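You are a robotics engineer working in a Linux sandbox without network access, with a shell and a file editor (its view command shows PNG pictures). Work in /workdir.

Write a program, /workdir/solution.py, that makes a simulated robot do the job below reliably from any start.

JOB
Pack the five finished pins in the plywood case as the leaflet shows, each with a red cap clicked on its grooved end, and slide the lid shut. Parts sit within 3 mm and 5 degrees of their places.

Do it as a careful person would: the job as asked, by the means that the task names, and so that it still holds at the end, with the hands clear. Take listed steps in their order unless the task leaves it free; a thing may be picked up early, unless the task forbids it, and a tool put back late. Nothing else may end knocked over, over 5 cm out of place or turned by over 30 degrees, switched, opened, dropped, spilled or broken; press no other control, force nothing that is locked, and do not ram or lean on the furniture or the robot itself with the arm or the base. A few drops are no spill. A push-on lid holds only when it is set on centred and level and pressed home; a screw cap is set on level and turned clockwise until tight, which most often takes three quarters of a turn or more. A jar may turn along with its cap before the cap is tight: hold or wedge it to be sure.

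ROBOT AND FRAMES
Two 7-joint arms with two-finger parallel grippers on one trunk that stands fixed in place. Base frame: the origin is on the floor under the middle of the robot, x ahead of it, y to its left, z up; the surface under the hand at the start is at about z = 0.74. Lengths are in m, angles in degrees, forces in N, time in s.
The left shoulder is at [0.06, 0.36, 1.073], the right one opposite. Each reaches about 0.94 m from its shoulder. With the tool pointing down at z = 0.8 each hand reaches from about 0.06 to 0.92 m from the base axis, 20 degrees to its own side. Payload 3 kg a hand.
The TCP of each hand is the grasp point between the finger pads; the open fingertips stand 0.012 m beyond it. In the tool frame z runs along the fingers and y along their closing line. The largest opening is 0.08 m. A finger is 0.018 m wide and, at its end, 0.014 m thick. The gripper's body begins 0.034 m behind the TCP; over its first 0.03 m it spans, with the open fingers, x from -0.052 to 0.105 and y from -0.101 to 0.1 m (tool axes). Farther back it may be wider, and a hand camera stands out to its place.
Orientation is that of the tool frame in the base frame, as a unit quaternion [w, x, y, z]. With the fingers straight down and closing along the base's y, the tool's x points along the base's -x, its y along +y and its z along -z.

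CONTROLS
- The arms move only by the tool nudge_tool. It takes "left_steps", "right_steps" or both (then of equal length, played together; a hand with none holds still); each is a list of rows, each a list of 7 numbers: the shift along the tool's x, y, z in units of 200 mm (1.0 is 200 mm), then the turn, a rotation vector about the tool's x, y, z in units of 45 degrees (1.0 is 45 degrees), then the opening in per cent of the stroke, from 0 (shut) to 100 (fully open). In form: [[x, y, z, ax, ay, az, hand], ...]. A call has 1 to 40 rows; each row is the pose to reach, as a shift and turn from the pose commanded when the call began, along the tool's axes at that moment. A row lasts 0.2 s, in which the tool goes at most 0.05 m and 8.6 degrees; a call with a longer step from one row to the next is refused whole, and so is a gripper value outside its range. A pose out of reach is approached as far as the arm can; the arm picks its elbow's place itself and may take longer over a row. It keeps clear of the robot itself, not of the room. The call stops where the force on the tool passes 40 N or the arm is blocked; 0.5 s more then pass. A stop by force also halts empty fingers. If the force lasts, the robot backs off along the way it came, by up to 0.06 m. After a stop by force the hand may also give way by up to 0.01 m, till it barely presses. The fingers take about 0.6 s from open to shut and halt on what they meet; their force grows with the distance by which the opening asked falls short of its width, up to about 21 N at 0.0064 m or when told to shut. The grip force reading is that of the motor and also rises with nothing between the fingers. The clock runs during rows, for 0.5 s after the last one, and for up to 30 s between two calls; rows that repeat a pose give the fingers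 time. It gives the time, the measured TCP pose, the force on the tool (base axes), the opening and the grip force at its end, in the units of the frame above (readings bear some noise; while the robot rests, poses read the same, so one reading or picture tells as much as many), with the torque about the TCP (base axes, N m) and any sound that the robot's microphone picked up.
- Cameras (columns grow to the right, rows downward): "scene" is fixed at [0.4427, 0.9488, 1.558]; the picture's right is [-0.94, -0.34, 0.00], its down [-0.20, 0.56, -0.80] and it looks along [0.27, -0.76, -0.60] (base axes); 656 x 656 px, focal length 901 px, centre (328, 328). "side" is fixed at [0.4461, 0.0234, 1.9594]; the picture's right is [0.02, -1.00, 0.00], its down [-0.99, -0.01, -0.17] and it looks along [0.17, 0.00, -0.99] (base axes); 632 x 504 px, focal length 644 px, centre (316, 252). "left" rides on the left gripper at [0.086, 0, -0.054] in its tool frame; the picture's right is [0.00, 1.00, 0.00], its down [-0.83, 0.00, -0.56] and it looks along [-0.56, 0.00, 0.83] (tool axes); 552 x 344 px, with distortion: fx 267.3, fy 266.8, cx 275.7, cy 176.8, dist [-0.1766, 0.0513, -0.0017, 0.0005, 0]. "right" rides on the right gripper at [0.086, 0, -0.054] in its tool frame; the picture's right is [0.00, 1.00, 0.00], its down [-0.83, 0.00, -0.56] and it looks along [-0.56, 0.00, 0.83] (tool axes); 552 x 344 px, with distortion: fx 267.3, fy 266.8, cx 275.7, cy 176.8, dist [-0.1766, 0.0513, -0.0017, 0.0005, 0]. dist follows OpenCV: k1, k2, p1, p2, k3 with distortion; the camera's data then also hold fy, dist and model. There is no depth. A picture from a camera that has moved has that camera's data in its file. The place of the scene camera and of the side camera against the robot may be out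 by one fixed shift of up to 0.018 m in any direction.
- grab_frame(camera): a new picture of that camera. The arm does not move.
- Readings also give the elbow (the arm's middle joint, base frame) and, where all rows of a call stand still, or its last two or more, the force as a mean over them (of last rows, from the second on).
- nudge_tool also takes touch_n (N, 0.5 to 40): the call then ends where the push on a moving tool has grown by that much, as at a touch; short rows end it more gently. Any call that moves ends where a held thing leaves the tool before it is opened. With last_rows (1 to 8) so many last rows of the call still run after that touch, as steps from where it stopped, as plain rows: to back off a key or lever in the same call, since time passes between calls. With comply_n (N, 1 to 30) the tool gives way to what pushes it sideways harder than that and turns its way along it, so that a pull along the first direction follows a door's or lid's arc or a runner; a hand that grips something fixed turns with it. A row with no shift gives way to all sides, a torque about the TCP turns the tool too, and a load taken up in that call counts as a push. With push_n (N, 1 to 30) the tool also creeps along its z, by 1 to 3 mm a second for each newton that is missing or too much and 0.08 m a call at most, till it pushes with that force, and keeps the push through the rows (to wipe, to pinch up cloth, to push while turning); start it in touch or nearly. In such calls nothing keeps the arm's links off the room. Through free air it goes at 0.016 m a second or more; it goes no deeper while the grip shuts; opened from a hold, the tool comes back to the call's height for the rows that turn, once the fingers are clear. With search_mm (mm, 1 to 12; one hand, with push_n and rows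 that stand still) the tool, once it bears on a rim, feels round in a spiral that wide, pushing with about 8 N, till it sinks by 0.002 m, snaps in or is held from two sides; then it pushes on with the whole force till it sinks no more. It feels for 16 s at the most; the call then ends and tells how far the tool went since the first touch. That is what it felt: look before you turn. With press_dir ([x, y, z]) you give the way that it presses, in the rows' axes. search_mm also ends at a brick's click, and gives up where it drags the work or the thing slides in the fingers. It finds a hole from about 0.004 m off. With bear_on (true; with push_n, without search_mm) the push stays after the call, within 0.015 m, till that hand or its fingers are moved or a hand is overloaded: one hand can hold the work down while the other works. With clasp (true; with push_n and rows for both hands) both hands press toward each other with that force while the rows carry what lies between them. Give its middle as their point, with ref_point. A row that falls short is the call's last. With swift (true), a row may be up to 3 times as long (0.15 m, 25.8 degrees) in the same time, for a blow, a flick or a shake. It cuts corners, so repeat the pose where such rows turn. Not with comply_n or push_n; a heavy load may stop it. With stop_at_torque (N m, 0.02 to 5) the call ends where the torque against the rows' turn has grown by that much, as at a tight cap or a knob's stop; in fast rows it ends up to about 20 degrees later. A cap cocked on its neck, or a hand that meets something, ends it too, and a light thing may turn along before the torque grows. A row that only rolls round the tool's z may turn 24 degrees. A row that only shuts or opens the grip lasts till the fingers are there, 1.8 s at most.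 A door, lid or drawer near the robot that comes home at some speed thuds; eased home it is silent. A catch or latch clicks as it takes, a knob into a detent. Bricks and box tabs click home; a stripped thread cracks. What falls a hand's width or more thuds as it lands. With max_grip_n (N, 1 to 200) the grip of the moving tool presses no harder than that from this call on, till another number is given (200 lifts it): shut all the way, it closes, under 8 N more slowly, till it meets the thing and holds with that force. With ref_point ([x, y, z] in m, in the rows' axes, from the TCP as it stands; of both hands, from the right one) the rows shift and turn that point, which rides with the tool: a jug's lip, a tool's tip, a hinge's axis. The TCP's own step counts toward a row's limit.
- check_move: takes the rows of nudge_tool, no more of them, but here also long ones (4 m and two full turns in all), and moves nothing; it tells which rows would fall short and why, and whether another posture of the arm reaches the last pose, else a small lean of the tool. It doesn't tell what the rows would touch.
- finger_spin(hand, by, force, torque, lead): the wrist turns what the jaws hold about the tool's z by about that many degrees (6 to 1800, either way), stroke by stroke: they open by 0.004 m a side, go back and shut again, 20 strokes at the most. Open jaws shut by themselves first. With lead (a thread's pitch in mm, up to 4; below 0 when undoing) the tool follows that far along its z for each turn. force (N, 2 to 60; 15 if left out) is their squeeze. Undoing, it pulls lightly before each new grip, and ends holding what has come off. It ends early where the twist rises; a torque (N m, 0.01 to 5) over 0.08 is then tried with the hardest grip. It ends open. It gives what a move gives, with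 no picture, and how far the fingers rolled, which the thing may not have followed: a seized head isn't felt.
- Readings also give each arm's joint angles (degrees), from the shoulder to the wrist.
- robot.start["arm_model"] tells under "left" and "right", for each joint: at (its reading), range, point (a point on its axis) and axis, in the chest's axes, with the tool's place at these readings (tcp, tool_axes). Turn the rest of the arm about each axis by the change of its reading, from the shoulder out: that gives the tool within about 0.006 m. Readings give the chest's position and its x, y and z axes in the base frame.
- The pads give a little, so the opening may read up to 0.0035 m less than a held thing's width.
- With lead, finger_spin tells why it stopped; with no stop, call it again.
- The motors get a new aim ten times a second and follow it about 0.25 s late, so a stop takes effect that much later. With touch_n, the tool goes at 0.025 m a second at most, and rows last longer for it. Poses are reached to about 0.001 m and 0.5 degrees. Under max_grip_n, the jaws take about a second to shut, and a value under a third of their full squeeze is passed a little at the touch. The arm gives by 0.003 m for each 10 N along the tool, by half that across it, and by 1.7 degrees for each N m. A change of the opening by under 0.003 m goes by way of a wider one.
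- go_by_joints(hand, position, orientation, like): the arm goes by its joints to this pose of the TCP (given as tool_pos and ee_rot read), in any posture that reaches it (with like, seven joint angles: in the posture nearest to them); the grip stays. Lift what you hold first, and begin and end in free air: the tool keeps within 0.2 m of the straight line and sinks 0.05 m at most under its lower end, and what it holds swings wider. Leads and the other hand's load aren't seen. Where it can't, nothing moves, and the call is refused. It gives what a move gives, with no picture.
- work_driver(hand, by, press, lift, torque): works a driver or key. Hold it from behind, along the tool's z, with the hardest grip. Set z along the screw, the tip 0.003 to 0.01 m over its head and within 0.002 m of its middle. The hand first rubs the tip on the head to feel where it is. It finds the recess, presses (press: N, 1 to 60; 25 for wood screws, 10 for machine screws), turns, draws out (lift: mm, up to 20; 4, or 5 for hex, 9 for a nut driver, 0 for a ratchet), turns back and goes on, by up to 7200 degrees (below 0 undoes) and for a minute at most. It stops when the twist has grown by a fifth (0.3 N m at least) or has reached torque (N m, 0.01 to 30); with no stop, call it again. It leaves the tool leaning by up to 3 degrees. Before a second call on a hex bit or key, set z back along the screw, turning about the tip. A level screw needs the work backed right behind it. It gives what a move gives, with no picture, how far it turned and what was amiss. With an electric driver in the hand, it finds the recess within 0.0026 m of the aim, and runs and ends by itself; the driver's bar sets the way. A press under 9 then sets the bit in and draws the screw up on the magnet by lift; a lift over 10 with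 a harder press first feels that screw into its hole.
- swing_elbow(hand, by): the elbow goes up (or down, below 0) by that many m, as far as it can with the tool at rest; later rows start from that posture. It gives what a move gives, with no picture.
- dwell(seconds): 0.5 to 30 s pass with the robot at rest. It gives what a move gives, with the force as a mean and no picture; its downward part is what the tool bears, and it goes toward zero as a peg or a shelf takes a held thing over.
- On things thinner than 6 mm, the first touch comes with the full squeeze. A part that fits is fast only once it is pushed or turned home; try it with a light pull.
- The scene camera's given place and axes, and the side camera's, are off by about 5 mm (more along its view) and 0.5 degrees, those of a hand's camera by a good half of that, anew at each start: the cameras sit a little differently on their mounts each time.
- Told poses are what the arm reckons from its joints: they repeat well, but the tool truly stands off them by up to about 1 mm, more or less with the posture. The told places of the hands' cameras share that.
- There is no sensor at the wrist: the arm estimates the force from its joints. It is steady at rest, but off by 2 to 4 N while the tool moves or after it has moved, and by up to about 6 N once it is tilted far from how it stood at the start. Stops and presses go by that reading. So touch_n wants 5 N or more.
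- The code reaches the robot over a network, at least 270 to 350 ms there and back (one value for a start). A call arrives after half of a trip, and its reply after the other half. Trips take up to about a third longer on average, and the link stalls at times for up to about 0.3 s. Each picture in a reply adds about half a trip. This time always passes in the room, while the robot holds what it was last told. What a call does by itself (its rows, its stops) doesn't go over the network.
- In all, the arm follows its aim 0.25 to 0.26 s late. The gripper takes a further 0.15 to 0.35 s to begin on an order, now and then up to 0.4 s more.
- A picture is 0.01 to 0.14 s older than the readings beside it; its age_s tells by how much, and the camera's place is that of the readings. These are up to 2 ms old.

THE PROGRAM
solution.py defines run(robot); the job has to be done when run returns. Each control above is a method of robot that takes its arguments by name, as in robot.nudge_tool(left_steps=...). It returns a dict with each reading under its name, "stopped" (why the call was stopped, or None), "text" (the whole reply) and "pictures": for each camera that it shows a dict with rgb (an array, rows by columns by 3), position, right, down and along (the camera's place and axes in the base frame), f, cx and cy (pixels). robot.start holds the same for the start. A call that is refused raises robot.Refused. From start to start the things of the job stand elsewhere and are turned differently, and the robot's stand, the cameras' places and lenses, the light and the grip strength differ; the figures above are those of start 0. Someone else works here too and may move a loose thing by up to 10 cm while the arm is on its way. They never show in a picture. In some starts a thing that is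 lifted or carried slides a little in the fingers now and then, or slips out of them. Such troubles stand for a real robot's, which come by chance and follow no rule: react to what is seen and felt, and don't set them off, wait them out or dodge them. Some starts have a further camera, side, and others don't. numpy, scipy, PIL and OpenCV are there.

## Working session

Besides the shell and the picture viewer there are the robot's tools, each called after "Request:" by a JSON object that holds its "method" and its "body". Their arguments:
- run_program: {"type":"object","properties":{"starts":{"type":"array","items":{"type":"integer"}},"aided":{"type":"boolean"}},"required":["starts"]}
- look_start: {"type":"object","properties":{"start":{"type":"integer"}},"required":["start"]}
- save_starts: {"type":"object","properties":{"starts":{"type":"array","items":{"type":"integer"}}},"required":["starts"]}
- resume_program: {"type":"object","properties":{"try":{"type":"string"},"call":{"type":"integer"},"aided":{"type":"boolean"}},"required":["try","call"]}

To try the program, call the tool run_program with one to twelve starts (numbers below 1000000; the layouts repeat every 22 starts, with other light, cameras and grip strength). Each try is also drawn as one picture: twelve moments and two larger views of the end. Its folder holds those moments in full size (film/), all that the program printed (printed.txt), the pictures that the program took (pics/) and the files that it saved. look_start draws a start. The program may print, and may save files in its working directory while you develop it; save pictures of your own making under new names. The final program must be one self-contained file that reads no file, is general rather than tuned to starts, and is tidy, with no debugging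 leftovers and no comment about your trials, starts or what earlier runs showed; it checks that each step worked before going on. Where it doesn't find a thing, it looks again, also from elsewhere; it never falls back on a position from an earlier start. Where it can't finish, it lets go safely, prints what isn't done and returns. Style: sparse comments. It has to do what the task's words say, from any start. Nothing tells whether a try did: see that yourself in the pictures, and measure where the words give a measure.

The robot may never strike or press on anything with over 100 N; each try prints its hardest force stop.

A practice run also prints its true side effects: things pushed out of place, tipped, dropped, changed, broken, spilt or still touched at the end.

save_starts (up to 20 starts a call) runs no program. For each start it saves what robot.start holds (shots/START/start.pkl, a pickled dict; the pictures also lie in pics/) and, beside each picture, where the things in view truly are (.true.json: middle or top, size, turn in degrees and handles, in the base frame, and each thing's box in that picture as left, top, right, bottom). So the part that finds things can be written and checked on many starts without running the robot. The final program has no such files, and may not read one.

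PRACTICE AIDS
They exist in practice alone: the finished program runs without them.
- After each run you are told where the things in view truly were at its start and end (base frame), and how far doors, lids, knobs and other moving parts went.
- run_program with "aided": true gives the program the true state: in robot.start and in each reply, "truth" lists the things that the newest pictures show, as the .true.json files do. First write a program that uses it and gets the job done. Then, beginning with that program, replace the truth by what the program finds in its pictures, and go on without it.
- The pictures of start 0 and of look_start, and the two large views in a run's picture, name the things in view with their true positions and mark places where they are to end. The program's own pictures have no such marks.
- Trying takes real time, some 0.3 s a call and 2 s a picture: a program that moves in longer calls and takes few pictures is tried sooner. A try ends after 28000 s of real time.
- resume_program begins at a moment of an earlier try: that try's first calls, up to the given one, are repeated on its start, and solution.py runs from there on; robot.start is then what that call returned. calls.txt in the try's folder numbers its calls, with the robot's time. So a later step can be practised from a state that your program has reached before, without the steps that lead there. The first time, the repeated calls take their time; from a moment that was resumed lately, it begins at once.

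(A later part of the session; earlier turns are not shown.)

```bash
cd /workdir && cat src/h_job.py
```

```text
# ---------------------------------------------------------------- moving about and looking

# Hand poses for looking: x, y toward the arm's own side, height, yaw toward that side.
CASE_VIEWS = [(660, 20, 290, 0), (740, 110, 230, 75), (790, 150, 230, 145)]
TABLE_VIEWS = [(800, 330, 260, 90), (545, 240, 280, 0), (660, 20, 290, 0), (760, 260, 290, 10), (600, 330, 260, 90),
               (700, 400, 300, 50), (700, 200, 260, 150)]
TABLE_PATCHES = [(x, y, TABLE + 30) for y in (100, -100, 300, -300, 480, -480) for x in (620, 840)]
SIDE_POSTURE, LAYING_POSTURE = (-35, 55, 40, 105, 135, 50, -25), (22, 60, 13, 70, -15, 51, -142)
REST_POSTURE, SWING_LEVEL = (0, -10, 0, 135, 0, 55, 0), TABLE + 290


class Scout:
    def __init__(self, robot):
        self.left, self.right, self.bench = Arm(robot, 'left'), Arm(robot, 'right'), Bench()
        self.sides = {self.left: ('block', 'black comb', 'cap', 'capped pin'), self.right: ('case', 'lid', 'beech comb')}
        self.leads = {kind: [] for kind in KIT}

    def other(self, arm):
        return self.left if arm is self.right else self.right

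    def arm_for(self, kind):
        return self.left if kind in self.sides[self.left] else self.right

    def park(self, arm):
        goal = on_table(500, 480 * arm.sign) @ shift(z=310) @ DOWN
        if apart(arm.tool, goal) > 10:
            arm.travel(goal, TABLE + 280)
        if arm.wound_up():
            arm.swing(goal, REST_POSTURE, 1)

    def upright(self, arm):
        if arm.tool[2, 2] > -0.5:
            arm.rise(SWING_LEVEL)
            arm.swing(at((690, 100, SWING_LEVEL), pitched(0, 0)), LAYING_POSTURE)

    def go(self, arm, goal, level=None):
        self.park(self.other(arm))
        if arm.wound_up():
            self.park(arm)
        arm.travel(goal, level or self.bench.level(arm.tool, goal))

    def look_from(self, arm, tool, level=None):
        if not arm.load:
            arm.jaws = 80.0
        self.go(arm, tool, level)
        return arm.look()

    def view(self, arm, x, y, height, yaw):
        return self.look_from(arm, on_table(x, arm.sign * y, -arm.sign * yaw) @ shift(z=height) @ DOWN, TABLE + 225)

    def calibrate(self, arm):
        shots = [self.view(arm, *view) for view in CASE_VIEWS]
        for shot in shots:
            for seen in find(shot, arm.table, 'case', (760, 0), 300)[:1]:
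                mount, case, scatter = calibrate(shots, seen.pose)
                if case.score > 0.65 and scatter < 0.6:
                    arm.mount = mount
                    self.bench.loose = [thing for thing in self.bench.loose if thing.kind != 'case'] + [case]
                    return
        raise Setback('the case is not plain to see')

    def survey(self, arm, kinds):
        for view in TABLE_VIEWS:
            if any(map(self.bench.missing, kinds)):
                self.bench.collect(self.view(arm, *view), arm.table, kinds)

    def doubt(self, thing):
        """Note that a part has to be looked for anew; the case and the block are looked for at once."""
        bench, kind = self.bench, thing.kind
        thing = thing if kind in STRAYS else bench.one(kind)
        bench.loose = [other for other in bench.loose if other is not thing]
        if kind in STRAYS:
            self.leads[kind] = [(*thing.middle()[:2, 3], TABLE + 30)] + self.leads[kind][:1]
            return
        try:
            self.survey(self.arm_for(kind), [kind])
            self.survey(self.other(self.arm_for(kind)), [kind])
        finally:
            bench.loose += [thing] * bench.missing(kind)

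    def review(self, shots, parts=()):
        """Whether those packed parts, and the packed pins in plain view, sit in their places."""
        bench, before = self.bench, len(self.bench.packed)
        for part in list(bench.packed):
            there = Thing(part.kind, bench.one('case').pose @ part.pose)
            axis = apply(there.pose, [(6, 0, z) for z in range(5, 150, 10)])
            plain = part.kind == 'capped pin' and any(shot.sees(axis, bench.around(part)).mean() > 0.7 for shot in shots)
            if (plain or part in parts) and not bench.sits(shots, part):
                bench.packed.remove(part)
                self.doubt(there)
        return len(bench.packed) == before

    def look_round(self, place, height):
        """Three pictures of a place from different sides, from no lower than the height."""
        arm, shots = self.left if place[1] > -30 else self.right, []
        for yaw in (0, 75, 150):
            tools = [on_table(min(place[0], 850), place[1], -arm.sign * yaw) @ shift(-0.22 * h, 0, h) @ DOWN
                     for h in range(height, 331, 15)]
            tool = next(tool for tool in map(arm.within_reach, tools) if clearance(tool, 80, self.bench.cloud()) > 40)
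            shots.append(self.look_from(arm, tool, max(tool[2, 3], self.bench.level(arm.tool, tool))))
        for thing in self.bench.loose:
            if np.hypot(*thing.pose[:2, 3] - place[:2]) < 200:
                shot = max(shots, key=lambda shot: shot.sees(thing.cloud()).mean())
                seen = refit(shot, thing, 6, self.bench.around(thing))
                thing.pose = seen.pose if seen.score > SEARCHES[thing.kind].least + 0.1 else thing.pose
        return shots, arm.table

    def hunt(self, kind):
        """Look for a missing part where it was last, then all over the table: from afar first, then closely."""
        bench = self.bench
        for place in self.leads[kind] + TABLE_PATCHES:
            seen = find_stray(*self.look_round(place, 260), kind, place, bench.around())
            if seen or place in self.leads[kind]:
                place = (*seen.middle()[:2, 3], place[2]) if seen else place
                shots, table = self.look_round(place, 135)
                if not bench.claim(shots, kind):
                    seen = find_stray(shots, table, kind, place, bench.around())
                    if not seen:
                        continue
                    bench.loose.append(seen)
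                return self.review(shots)
        raise Impasse(f'a {kind} is nowhere to be seen')

    def account(self):
        """Find whatever is not accounted for."""
        for arm, kinds in self.sides.items():
            if arm.mount is ORIGIN:
                self.calibrate(arm)
                self.survey(arm, kinds)
        if self.bench.missing('block'):
            self.survey(self.right, ['block'])
            self.survey(self.left, ['block'])
        if self.bench.missing('block'):
            raise Impasse('the block with the pins is nowhere to be seen')
        for kind in STRAYS:
            while self.bench.missing(kind) > 0:
                self.hunt(kind)


# ---------------------------------------------------------------- taking and putting down

class Handler(Scout):
    def __init__(self, robot):
        super().__init__(robot)
        self.tools, self.home, self.shunned = work_tools(self.left, self.right), None, []

    def choose_grasp(self, things):
        arm = self.arm_for(things[0].kind)
        grasps = [best_grasp(hand, thing, self.bench.cloud(thing), self.shunned)
                  for thing in things for hand in ([arm] if thing.stands() and thing.pose[1, 3] * arm.sign > 0 else self.sides)]
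        return max(filter(None, grasps), key=lambda grasp: grasp.merit + 12 * (grasp.arm is arm), default=None)

    def grasp(self, arm, thing):
        """Look at a thing from just above it and close the fingers on it."""
        for _ in range(4):
            grasp = best_grasp(arm, thing, self.bench.cloud(thing), self.shunned)
            if not grasp:
                raise Setback(f'the {thing.kind} cannot be grasped where it is')
            before, arm.jaws = thing.pose, grasp.hold.opening
            self.go(arm, thing.pose @ grasp.hold.tool @ shift(z=-50))
            self.bench.confirm(arm, thing, 6)
            if apart(before, thing.pose) < 4:
                break
        else:
            raise Setback(f'the {thing.kind} does not stay where it is', thing)
        tool = thing.pose @ grasp.hold.tool
        try:
            arm.move(tool @ shift(z=-28))
            if not arm.move(tool, step=5, touch=10):
                raise Setback(f'the fingers met something by the {thing.kind}')
            arm.close_on(copy(grasp.hold.load))
        except Setback as setback:
            self.shunned.append(tool)
            raise Setback(str(setback), thing) from None

    def take(self, arm, thing):
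        self.grasp(arm, thing)
        self.bench.loose.remove(thing)
        self.lift(arm)

    def lift(self, arm):
        if arm.load.kind == 'lid':
            case = self.bench.one('case').pose
            x, y, z = (inv(case) @ arm.held().pose)[:3, 3]
            if -163 < x < 0 and abs(y) < 8 and abs(z - LEDGE) < 4:
                arm.move(case @ shift(x=-166 - x) @ inv(case) @ arm.tool, step=5, touch=20)
        arm.move(arm.within_reach(raised(arm.tool, 40)), step=20)

    def check_load(self, arm, shot):
        """Measure how the load sits between the fingers."""
        seen, slips = fit_held(shot, arm.load.kind, arm.load.grip)
        if seen.score < SLIPS[seen.kind].least:
            raise Setback(f'the {seen.kind} is not plain to see in the fingers')
        arm.load.grip = inv(arm.tool) @ seen.pose
        if np.any(slips > (13, 4.5, 8)):
            raise Setback(f'the {seen.kind} has shifted in the fingers')

    def put_down(self, arm, case_goal=None):
        tool = free_spot(self.bench, arm, self.bench.one('case').pose if case_goal is None else case_goal)
        self.go(arm, raised(tool, 20))
        arm.move(raised(tool, -0.5), step=4, touch=8)
        part = Thing(arm.load.kind, squared(arm.load.kind, tool @ arm.load.grip))
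        arm.let_go(10)
        self.bench.loose.append(part)
        if part.kind == 'cap' and not part.stands():
            self.doubt(part)

    def hand_over(self, giver):
        """Pass a comb that is held from its side or from below to the other hand."""
        taker, kind = self.other(giver), giver.load.kind
        giving, taking, load = meeting(giver, taker)
        self.go(giver, giving, giving[2, 3] + 40)
        taker.jaws = load.width + 24
        taker.travel(taking @ shift(z=-55), TABLE + 280)
        seen = fit([taker.look()], kind, giver.held().pose, (2, 4, 2, 3, 1, 3), (3, 8, 3, 0, 0, 0), SHAPES[kind].middle)
        if seen.score > SEARCHES[kind].least:
            taking = seen.pose @ inv(giver.held().pose) @ taking
        taker.move(taking @ shift(z=-28))
        if not taker.move(taking, step=5, touch=10):
            raise Setback(f'the fingers met something by the {kind}')
        taker.close_on(load)
        giver.let_go(24, 60)
        self.park(giver)
        return taker

    def rake(self, bar):
        """Draw a bar that is out of reach nearer with the tips of the open fingers."""
        arm, bench = self.left if bar.middle()[1, 3] > 0 else self.right, self.bench
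        self.look_from(arm, shift(-45, 0, 65) @ hook(bar, *best_hook(arm, bar, bench.cloud())))
        bench.confirm(arm, bar, 6)
        along, skew, pitch = best_hook(arm, bar, bench.cloud())
        start = hook(bar, along, skew, pitch, HOOK_GAP)
        arm.move(shift(-20, 0, 50) @ start, raised(start, 22))
        if not arm.move(start, step=5, touch=8):
            raise Setback(f'the fingers met something behind the {bar.kind}', bar)
        if skew:
            arm.move(hook(bar, along, skew, pitch, -32), step=4, touch=20)
            share = 32 / (1 + (along / 45) ** 2)
            move = shift(x=-share) @ turn(z=np.degrees(share * along / 45 ** 2))
        else:
            move = rake_goal(arm, bar, along, bench.cloud(bar))
            way = [hook(dragged(bar, slid(ORIGIN, move, t)), along, 0, pitch + t * (30 - pitch)) for t in (0, 0.3, 0.6, 1)]
            arm.move(*way, step=5, touch=20)
        bar.pose = dragged(bar, move).pose
        arm.move(shift(2, 0, 3) @ arm.tool, raised(arm.tool, 50), shift(-45, 0, 70) @ arm.tool, step=20)
        bench.confirm(arm, bar, 8)

    def fetch(self, kind):
        """Get a part into a hand as it has to be held for packing; returns that arm. What has fallen comes first."""
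        for _ in range(10):
            self.account()
            things = [thing for thing in self.bench.all(kind) if not thing.stands()] or self.bench.all(kind)
            if not things:
                raise Setback(f'there is no loose {kind}')
            grasp, nearest = self.choose_grasp(things), min(things, key=lambda thing: thing.middle()[0, 3])
            if not grasp:
                if kind in ('cap', 'lid') or nearest.lowest() > TABLE + 3:
                    raise Setback(f'the {kind} cannot be grasped where it is', nearest)
                self.rake(nearest)
                continue
            arm = grasp.arm
            self.take(arm, grasp.thing)
            while arm.load.by_end() and not arm.load.from_top():
                arm = self.hand_over(arm)
            if arm.load.from_top() and not arm.load.by_end() and (kind != 'cap' or arm is self.left):
                return arm
            self.put_down(arm)
        raise Setback(f'no {kind} can be grasped')

    def bring_case(self):
        """Slide the case to where both arms reach all of it."""
        arm, case = self.right, self.bench.one('case')
        for _ in range(4):
            if workable(self.bench, self.tools, case.pose, 8):
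                return case
            goal, blockers = work_place(self.bench, self.tools)
            for thing in blockers:
                grasp = self.choose_grasp([thing])
                if not grasp:
                    raise Setback(f"the {thing.kind} cannot be taken out of the case's way", thing)
                self.take(grasp.arm, thing)
                self.put_down(grasp.arm, goal)
            before = case.pose
            self.grasp(arm, case)
            if apart(before, case.pose) < 10 or not in_the_way([t for t in self.bench.loose if t is not case], case.pose, goal):
                self.home = case.pose if self.home is None else self.home
                arm.move(raised(arm.holding(goal), 0.5), step=12)
                case.pose = goal
            arm.let_go(20)
            arm.move(case.pose @ across(arm, -30, 0, 130))
            self.bench.confirm(arm, case, 12)
        raise Setback('the case does not stay within reach')

    def hover(self, arm, thing, over):
        """Hold the load over a thing and measure both; over() gives the tool's pose."""
        for _ in range(3):
            before = thing.pose
            self.go(arm, over())
            shot = arm.look()
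            self.check_load(arm, shot)
            self.bench.confirm(arm, thing, 4, shot)
            if thing.kind == 'case' and not workable(self.bench, self.tools, thing.pose, 14):
                raise Setback('the case is out of reach')
            if apart(before, thing.pose) < 6:
                return shot
        raise Setback(f'the {thing.kind} does not stay where it is', thing)

    def draw_back(self):
        """Bring the hands clear. They keep a part that they hold."""
        for arm in sorted(self.sides, key=lambda arm: bool(arm.load)):
            if arm.tool[2, 3] < TABLE + 220:
                if arm.load and arm.load.kind != 'case':
                    self.lift(arm)
                else:
                    arm.let_go(10 if arm.jaws == 0 else 0, 30)
                arm.rise(TABLE + 225)
            self.upright(arm)

    def empty_hands(self):
        for arm in self.sides:
            if arm.load:
                self.put_down(arm)
```

```bash
cd /workdir && cat src/i_job.py src/d_stray.py
```

```text
# ---------------------------------------------------------------- the leaflet's steps

class Job(Handler):
    def check_packed(self, arm, part):
        shot = arm.look()
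        self.bench.packed.append(part)
        with suppress(Setback):
            self.bench.confirm(arm, self.bench.one('case'), 6, shot)
        if not self.review([shot], [part]):
            raise Setback(f'not all is in its place after the {part.kind} was let go')

    def pack_comb(self, part):
        case, kind = self.bring_case(), part.kind
        arm, (slot, _, seat) = self.fetch(kind), part.pose[:3, 3]
        self.hover(arm, case, lambda: arm.holding(case.pose @ shift(slot, 0, RIM + 25)))

        def by_end(gap, height, tilt, aside=0.0):
            end = shift(slot + aside, arm.sign * (INNER_Y - gap), height) @ turn(x=-arm.sign * tilt)
            return arm.holding(case.pose @ end @ shift(y=-arm.sign * 84.5))

        # One end goes in first and keeps nudging its wall, so that the other clears rim and ledge.
        # A beech comb is then turned level; a black one levels itself, turning between the pads.
        low = 42.0 if kind == 'beech comb' else 29.0
        tilt = np.degrees(np.arcsin((RIM + 7 - low) / 169))
        overhang, lever = 16 * np.sin(np.radians(tilt)), 84.5 + arm.load.grip[0, 3]
        if kind == 'beech comb':
            way = [by_end(overhang + 1.5, low, tilt),
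                   *[by_end(overhang * (1 - t) - 2 - t, low - t, tilt * (1 - t)) for t in np.linspace(0, 1, 4)],
                   by_end(-2.4, low - 2, 0), by_end(-2.4, seat - 3, 0)]
        else:
            nudges = (-1.5, low + 2), (1.5, low), (4, seat - 2.5 - lever * np.sin(np.radians(tilt)))
            way = [by_end(overhang - nudge, height, tilt, max(0, nudge) * slot / INNER_Y) for nudge, height in nudges]
        arm.move(by_end(overhang + 2.5, RIM + 6, tilt), step=15)
        arm.move(by_end(overhang + 2.5, 42, tilt), *way, step=3, touch=16)
        # A comb that bears on the tops of the ribs slips in between them once it is free.
        pads = (0, 0, 6)
        if apply(arm.tool, pads)[2] > TABLE + seat + apply(inv(arm.load.grip), pads)[2] + 16:
            raise Setback(f'the {kind} does not go down in its slot')
        arm.let_go(8, 60)
        arm.move(raised(arm.tool, 40), case.pose @ shift(slot - 20, 0, 135) @ DOWN)
        self.check_packed(arm, part)

    def cap_pin(self):
        arm, bench = self.fetch('cap'), self.bench
        block = bench.one('block')

        def over(pin, height):
            facing = turn(z=heading(block.pose) - 15 - arm.yaw_and_lean(arm.holding(ORIGIN))[0])
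            return arm.holding(at(apply(pin, (0, 0, PIN_LENGTH + height)), facing))

        shot = self.hover(arm, block, lambda: over(bench.hole(bench.drawn), 24))
        pin = fit([shot], 'pin', bench.hole(bench.drawn), (1, 1, 0, 1.5, 1.5, 0), (0, 0, 0, 2, 2, 0), others=[block, arm.held()])
        if pin.score < 0.55:
            raise Setback('the next pin is not plain to see', block)
        arm.move(over(pin.pose, 5), step=10)
        arm.settle(over(pin.pose, 5))
        arm.move(over(pin.pose, -18), step=5, touch=12)
        if 'snap' not in arm.heard:
            raise Setback('the cap did not click')
        bench.capped = True
        arm.let_go(10)

    def side_pose(self, pin):
        obstacles = np.concatenate([t.cloud() for t in self.bench.around() if apart(t.pose, pin) > 3 or t.kind == 'block'])
        tools = [at(pin[:3, 3], turn(z=azimuth + 180)) @ inv(PIN_GRIP) for azimuth in (-50, -60, -40, -70, -30)]
        return max(tools, key=lambda tool: min(4, *[clearance(tool @ shift(z=-back), 36, obstacles) for back in (0, 45)]))

    def draw_pin(self):
        """Take the capped pin out of the block from the side and turn it level."""
        arm, bench = self.left, self.bench
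        block, hole = bench.one('block'), bench.hole(bench.drawn)
        ready = self.side_pose(hole) @ shift(z=-45)
        self.park(self.right)
        arm.jaws = 36.0
        arm.rise(SWING_LEVEL)
        arm.swing(raised(ready, SWING_LEVEL - ready[2, 3]), SIDE_POSTURE)
        arm.move(ready)
        pin = fit([arm.look()], 'capped pin', hole, (3, 3, 0.5, 1.5, 1.5, 0), (3, 3, 0, 0, 0, 0), others=[block])
        if pin.score < 0.6:
            raise Setback('the capped pin is not where it was', block)
        tool = shift(*apply(pin.pose, (0, 0, 82)) - apply(hole, (0, 0, 82))) @ ready @ shift(z=45)
        arm.move(tool @ shift(z=-25))
        if not arm.move(tool, step=5, touch=10):
            raise Setback('the fingers met something by the pin', block)
        arm.close_on(Load('capped pin', PIN_GRIP, 12.0))
        bench.drawn, bench.capped = bench.drawn + 1, False
        arm.move(raised(arm.tool, 35), step=10)
        self.upright(arm)
        return arm

    def pack_pin(self, part):
        loose = self.bench.all(part.kind)
        if not loose and not self.bench.capped:
            self.cap_pin()
        case = self.bring_case()
        arm, release = self.fetch(part.kind) if loose else self.draw_pin(), pin_release(part.pose[1, 3])
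        self.hover(arm, case, lambda: arm.holding(case.pose @ raised(release, 65)))
        tool = arm.holding(case.pose @ release)
        arm.move(raised(tool, 38), step=15)
        arm.settle(raised(tool, 38), 0.5)
        if not arm.move(tool, step=5, touch=8):
            raise Setback('the hand met something on the way into the case')
        arm.let_go(3.7, 65)
        self.check_packed(arm, part)

    def shut_lid(self, part):
        case, bench = self.bring_case(), self.bench
        arm = self.fetch('lid')

        def by_nose(x, height, dip=0.0):
            return arm.holding(case.pose @ shift(x, 0, LEDGE + height) @ turn(y=dip) @ shift(x=-83.5))

        self.hover(arm, case, lambda: by_nose(150, 60))
        arm.move(by_nose(-83, 40), by_nose(-83, 10, 2))
        arm.move(by_nose(-83, -1, 2), step=4)
        arm.move(by_nose(-68, -0.5, 2), by_nose(-55, 0.5), by_nose(INNER_X + 2, 0.5), step=5, touch=20)
        for _ in range(3):
            shot = arm.look()
            bench.confirm(arm, case, 6, shot)
            if bench.sits([shot], part):
                break
            arm.move(by_nose(INNER_X + 4, 0.5), step=5, touch=25)
        else:
            raise Setback('the lid does not shut')
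        self.push_home(arm, case)
        arm.let_go(16, 70)
        self.check_packed(arm, part)

    def push_home(self, arm, case):
        """Push the case back to where it stood, by the handle of its shut lid."""
        if self.home is None or (inv(case.pose) @ self.home)[0, 3] < 5:
            return
        others = [thing for thing in self.bench.loose if thing is not case]
        for pose in (slid(case.pose, self.home, part) for part in np.linspace(1, 0.1, 19)):
            tool = pose @ inv(case.pose) @ arm.tool
            if arm.stretch(tool) < EASY_STRETCH and not in_the_way(others, case.pose, pose, 2):
                arm.move(tool, step=8)
                case.pose = pose
                return

    def pack_next(self):
        part = self.bench.todo()[0]
        {'capped pin': self.pack_pin, 'lid': self.shut_lid}.get(part.kind, self.pack_comb)(part)

    def work(self):
        """Pack part after part; after a setback draw back, empty the hands and see where things are."""
        setbacks, doubted, unsettled = Counter(), [], False
        while self.bench.todo():
            try:
                if unsettled:
                    self.draw_back()
                    while doubted:
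                        self.doubt(doubted.pop())
                    self.empty_hands()
                self.account()
                unsettled = False
                if self.bench.todo():
                    self.pack_next()
            except Setback as setback:
                print(f'Setback: {setback}.')
                unsettled = True
                doubted += filter(None, [setback.doubted])
                setbacks[len(self.bench.packed)] += 1
                if max(setbacks.values()) > 8 or sum(setbacks.values()) > 24:
                    raise Impasse('there were too many setbacks') from None

    def finish(self):
        for step in (self.draw_back, self.empty_hands, self.draw_back):
            with suppress(Setback):
                step()


def run(robot):
    job = Job(robot)
    try:
        job.work()
    except Impasse as reason:
        left = Counter(part.kind for part in job.bench.todo())
        print(f'Not done, as {reason}. Still to go in: ' + ', '.join(f'{count} x {kind}' for kind, count in left.items()) + '.')
    job.finish()
# ---------------------------------------------------------------- finding things that have fallen

# Frames on each part's long edges, the rolls about them to try, points that have its tint, and its core.
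Stray = namedtuple('Stray', 'edges rolls probes core')
STRAYS = {
    'cap': Stray((), (), [(0, 0, 9)], [(0, 0, 9)]),
    'capped pin': Stray([shift(6, 0, 76) @ turn(x=way) for way in (90, -90)], range(0, 360, 30), [(0, 0, 140), (0, 0, 148)],
                        corners([0], [0], range(8, 146, 4))),
    'lid': Stray([turn(z=side) @ shift(89.5 if side % 180 else 83.5, 0, PLATE) @ turn(z=way)
                  for side in (0, 90, 180, 270) for way in (0, 180)], range(-30, 31, 2), corners((-60, 60), (-60, 60), [PLATE]),
                 corners(range(-75, 76, 5), range(-75, 76, 5), [6])),
    **{kind: Stray([shift(x, 0, z) for x in (-6, 6) for z in (0, SHAPES[kind].size[2])], range(0, 360, 15),
                   corners([0], (-76, -48, -16, 16, 48, 76), [9]), corners([0], range(-76, 77, 4), [level]))
       for kind, level in (('beech comb', 6), ('black comb', 12))},
}
RED_WALL = corners([INNER_X], (-INNER_Y, INNER_Y), (FLOOR, RIM))


def unexplained(shot, known):
    """The pixels whose edges, and those whose colours, are not due to the known things."""
    ways = np.array([(np.cos(angle), np.sin(angle)) for angle in np.radians(np.arange(0, 180, 15))])
    layers, colours = np.ones((len(ways), *shot.log.shape[:2]), np.uint8), np.ones(shot.log.shape[:2], np.float32)
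    for thing in known:
        _, pixel, normal, _, _ = shot.outline(thing.shape, thing.pose, known)
        if len(pixel) < 3:
            continue
        strokes = (pixel[:, None] + [[-3], [3]] * (normal[:, ::-1] * [-1, 1])[:, None]).round().astype(np.int32)
        alike, hull = np.abs(ways @ normal.T) > 0.95, cv2.convexHull(strokes.reshape(-1, 2))
        for layer, chosen in zip(layers, alike):
            cv2.polylines(layer, strokes[chosen], False, 0, 3)
            if thing.shape.turned and chosen.mean() > 0.4:
                cv2.fillConvexPoly(layer, hull, 0)
        if thing.kind == 'case' and apply(inv(thing.pose), shot.pose[:3, 3])[0] < INNER_X:
            cv2.fillConvexPoly(colours, cv2.convexHull(shot.project(apply(thing.pose, RED_WALL)).astype(np.int32)), 0)
        if thing.kind in ('cap', 'capped pin'):
            cap = drum(11, thing.shape.size[2] + np.array([-20, 2]))
            cv2.fillConvexPoly(colours, cv2.convexHull(shot.project(apply(thing.pose, cap)).astype(np.int32)), 0)
    uu, uv, vv = np.moveaxis(cv2.blur(shot.tensor, (3, 3)), -1, 0)
    way = np.round(np.degrees(np.arctan2(2 * uv, uu - vv)) / 30).astype(int) % len(ways)
    edges = np.take_along_axis(layers, way[None], 0)[0].astype(np.float32)
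    return shot.cover_fingers(edges, 0), shot.cover_fingers(colours, 0)


class Clues:
    """What a picture shows near a place, apart from the things that are known."""

    def __init__(self, shot, table, kind, place, known):
        self.eye, self.shape, self.probes = shot.pose[:3, 3], SHAPES[kind], STRAYS[kind].probes
        edges, colours = unexplained(shot, known)
        self.shot, self.tint = copy(shot), tinted(shot, table, SEARCHES[kind].tint)
        self.shot.tensor = cv2.GaussianBlur(shot.tensor * edges[..., None], (0, 0), 0.7)
        self.plane = grid(*[place[k] + np.arange(-220, 221) for k in (0, 1)], [place[2]])[:, :, 0]
        self.log, self.free, self.blobs = (sample(image, shot.project(self.plane)) for image in (shot.log, edges, colours * self.tint))
        self.free *= over_the_table(self.plane, 40)

    def lifted(self, points, heights):
        """Where the rays through points pass the heights."""
        return self.eye + (points - self.eye) * ((heights - self.eye[2]) / (points[..., 2] - self.eye[2]))[..., None]

    def long_edges(self):
        edges = cv2.Canny((60 * (self.log - 2)).clip(0, 255).astype(np.uint8), 10, 24) * (self.free > 0.6)
        lines = cv2.HoughLinesP(edges, 1, np.pi / 360, 30, minLineLength=50, maxLineGap=18)
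        ends = [self.plane[[a, b], [c, d]] for c, a, d, b in (() if lines is None else lines[:, 0])]
        return sorted(ends, key=lambda pair: -np.linalg.norm(pair[1] - pair[0]))[:30]

    def spots(self):
        _, _, stats, centres = cv2.connectedComponentsWithStats((self.blobs > 0.7).astype(np.uint8))
        return [self.plane[round(row), round(column)] for (column, row), area in zip(centres, stats[:, 4]) if 60 < area < 1500]

    def shows(self, points, ahead):
        """How plainly edges run from the points toward those ahead, as a mean along each row."""
        pixel = self.shot.project(points)
        normal = unit(self.shot.project(ahead) - pixel)[..., ::-1] * [-1, 1]
        return self.shot.crispness(pixel, normal, self.shape.plain).mean(-1)

    def rate(self, poses):
        tint = sample(self.tint, self.shot.project(apply(poses, self.probes))).mean(-1)
        if self.shape.turned:
            x, y, _ = apply(inv(poses), [self.eye])[:, 0].T
            poses = poses @ twist(np.degrees(np.arctan2(y, x))[:, None] * np.eye(6)[5])
        points, directions = self.shape.wire()
        return self.shows(apply(poses, points), apply(poses, points + 0.1 * directions)) * (0.3 + 0.7 * tint)


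def over_the_table(points, margin=0.0):
    return (np.abs(points[..., 0] - 735) < 230 + margin) & (np.abs(points[..., 1]) < 570 + margin)


def possible(thing, known):
    """Whether a part could lie there: on or over the table, and not inside another thing."""
    core = apply(thing.pose, STRAYS[thing.kind].core)
    gap = min([(core[:, 2] - TABLE).min()] + [other.shape.gap(apply(inv(other.pose), core)) for other in known])
    return 2 < gap < 20 and bool(over_the_table(thing.middle()[:3, 3]))


def edges_in_space(clues, heights):
    """The ends of long edges that several pictures agree on, best first."""
    pairs, parts, found = grid(heights, heights).reshape(-1, 2), np.linspace(0, 1, 14)[:, None], []
    for clue in clues:
        for ends in clue.long_edges():
            lines = clue.lifted(ends, pairs)
            points = lines[:, :1] + parts * (lines[:, 1:] - lines[:, :1])
            merit = sum(other.shows(points[:, :-1], points[:, 1:]) for other in clues if other is not clue)
            merit *= np.linalg.norm(ends[1] - ends[0]).clip(0, 150) ** 0.5
            for _ in range(2):
                best = merit.argmax()
                found.append((merit[best], lines[best]))
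                merit = merit * (np.abs(pairs - pairs[best]).max(1) > 9)
    return [line for _, line in sorted(found, key=lambda pair: -pair[0])[:20]]


def likely_poses(clues, kind, place):
    """Stacks of poses, each of which would account for one edge or one spot of colour."""
    heights, stray = place[2] + np.arange(-30, 55, 2.5), STRAYS[kind]
    if kind == 'cap':
        lying = np.array([ORIGIN] + [turn(z=yaw) @ turn(y=90) for yaw in range(0, 180, 15)]) @ shift(z=-9)
        for clue in clues:
            for spot in clue.spots():
                yield np.concatenate([shift(*centre) @ lying for centre in clue.lifted(spot, heights)])
        return
    for start, end in edges_in_space(clues, heights):
        slack = max(0, 85 - np.linalg.norm(end - start) / 2) + 10
        steps = grid([0], np.arange(-slack, slack, 4), [0], [0], stray.rolls, [0]).reshape(-1, 6)
        yield np.concatenate([spanning(start, end) @ twist(steps) @ inv(edge) for edge in stray.edges])


def hollowness(shots, pose, others):
    """How much darker a cap's upper end is in its middle than at its rim, in the picture that faces it most."""
    top = pose @ shift(z=18)
    facing = [apply(inv(top), shot.pose[:3, 3]) for shot in shots]
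    shot, eye = max(zip(shots, facing), key=lambda pair: unit(pair[1])[2] * pair[0].sees(top[None, :3, 3], others)[0])
    rim, middle = (sample(shot.log, shot.project(apply(top, drum(radius, [0]))))[:, 0].mean() for radius in (7, 2.5))
    return (rim - middle - 0.15) * max(0.0, unit(eye)[2])


def squared(kind, pose):
    """The pose that looks the same and that plans expect; exactly on the table if the part stands there."""
    if SHAPES[kind].turned:
        pose = pose @ turn(z=bearing(pose[2]) if abs(pose[2, 2]) < 0.9 else -heading(pose))
    elif kind != 'lid' and pose[1, 1] < 0:
        pose = pose @ turn(z=180)
    level = pose[2, 2] > (0.9 if kind == 'cap' else 0.99) and abs(pose[2, 3] - TABLE) < 3
    return on_table(*pose[:2, 3], heading(pose)) if level else pose


def find_stray(shots, table, kind, place, known):
    """A part that lies anyhow near a place, from several pictures; None if it is not there."""
    clues, shape = [Clues(shot, table, kind, place, known) for shot in shots], SHAPES[kind]
    rated, guesses, found = [], [], []
    for poses in likely_poses(clues, kind, place):
        poses = poses[(apply(poses, shape.wire()[0])[..., 2].min(1) > TABLE - 6) & over_the_table((poses @ shape.middle)[:, :3, 3])]
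        if len(poses):
            merit = np.mean([clue.rate(poses) for clue in clues], axis=0)
            rated += [(merit[k], poses[k]) for k in np.argsort(-merit)[:5]]
    for _, pose in sorted(rated, key=lambda pair: -pair[0]):
        if len(guesses) < 12 and not any(np.all(gaps(pose @ shape.middle, guess @ shape.middle) < (3, 12)) for guess in guesses):
            guesses.append(pose)
    if SEARCHES[kind].size:
        guesses += [thing.pose for shot in shots for thing in find(shot, table, kind, place, 200, known)[:1]]
    for guess in guesses:
        swing = 20 if kind == 'cap' else 4
        thing = fit(shots, kind, guess, (4, 4, 4, swing, 12, 0 if shape.turned else 4), (2, 2, 2, 0, 0, 0), shape.middle, known)
        novel = np.mean([clue.rate(thing.pose[None])[0] for clue in clues])
        if thing.score > 0.63 and novel > 0.25 and possible(thing, known):
            found.append((thing.score + novel, thing))
    if not found:
        return None
    thing = max(found, key=lambda pair: pair[0])[1]
    if kind == 'cap':
        flipped = moved(thing.pose, (0, 0, 0, 180, 0, 0), shape.middle)
        thing.pose = min((thing.pose, flipped), key=lambda pose: hollowness(shots, pose, known))
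    return Thing(kind, squared(kind, thing.pose), thing.score)
```

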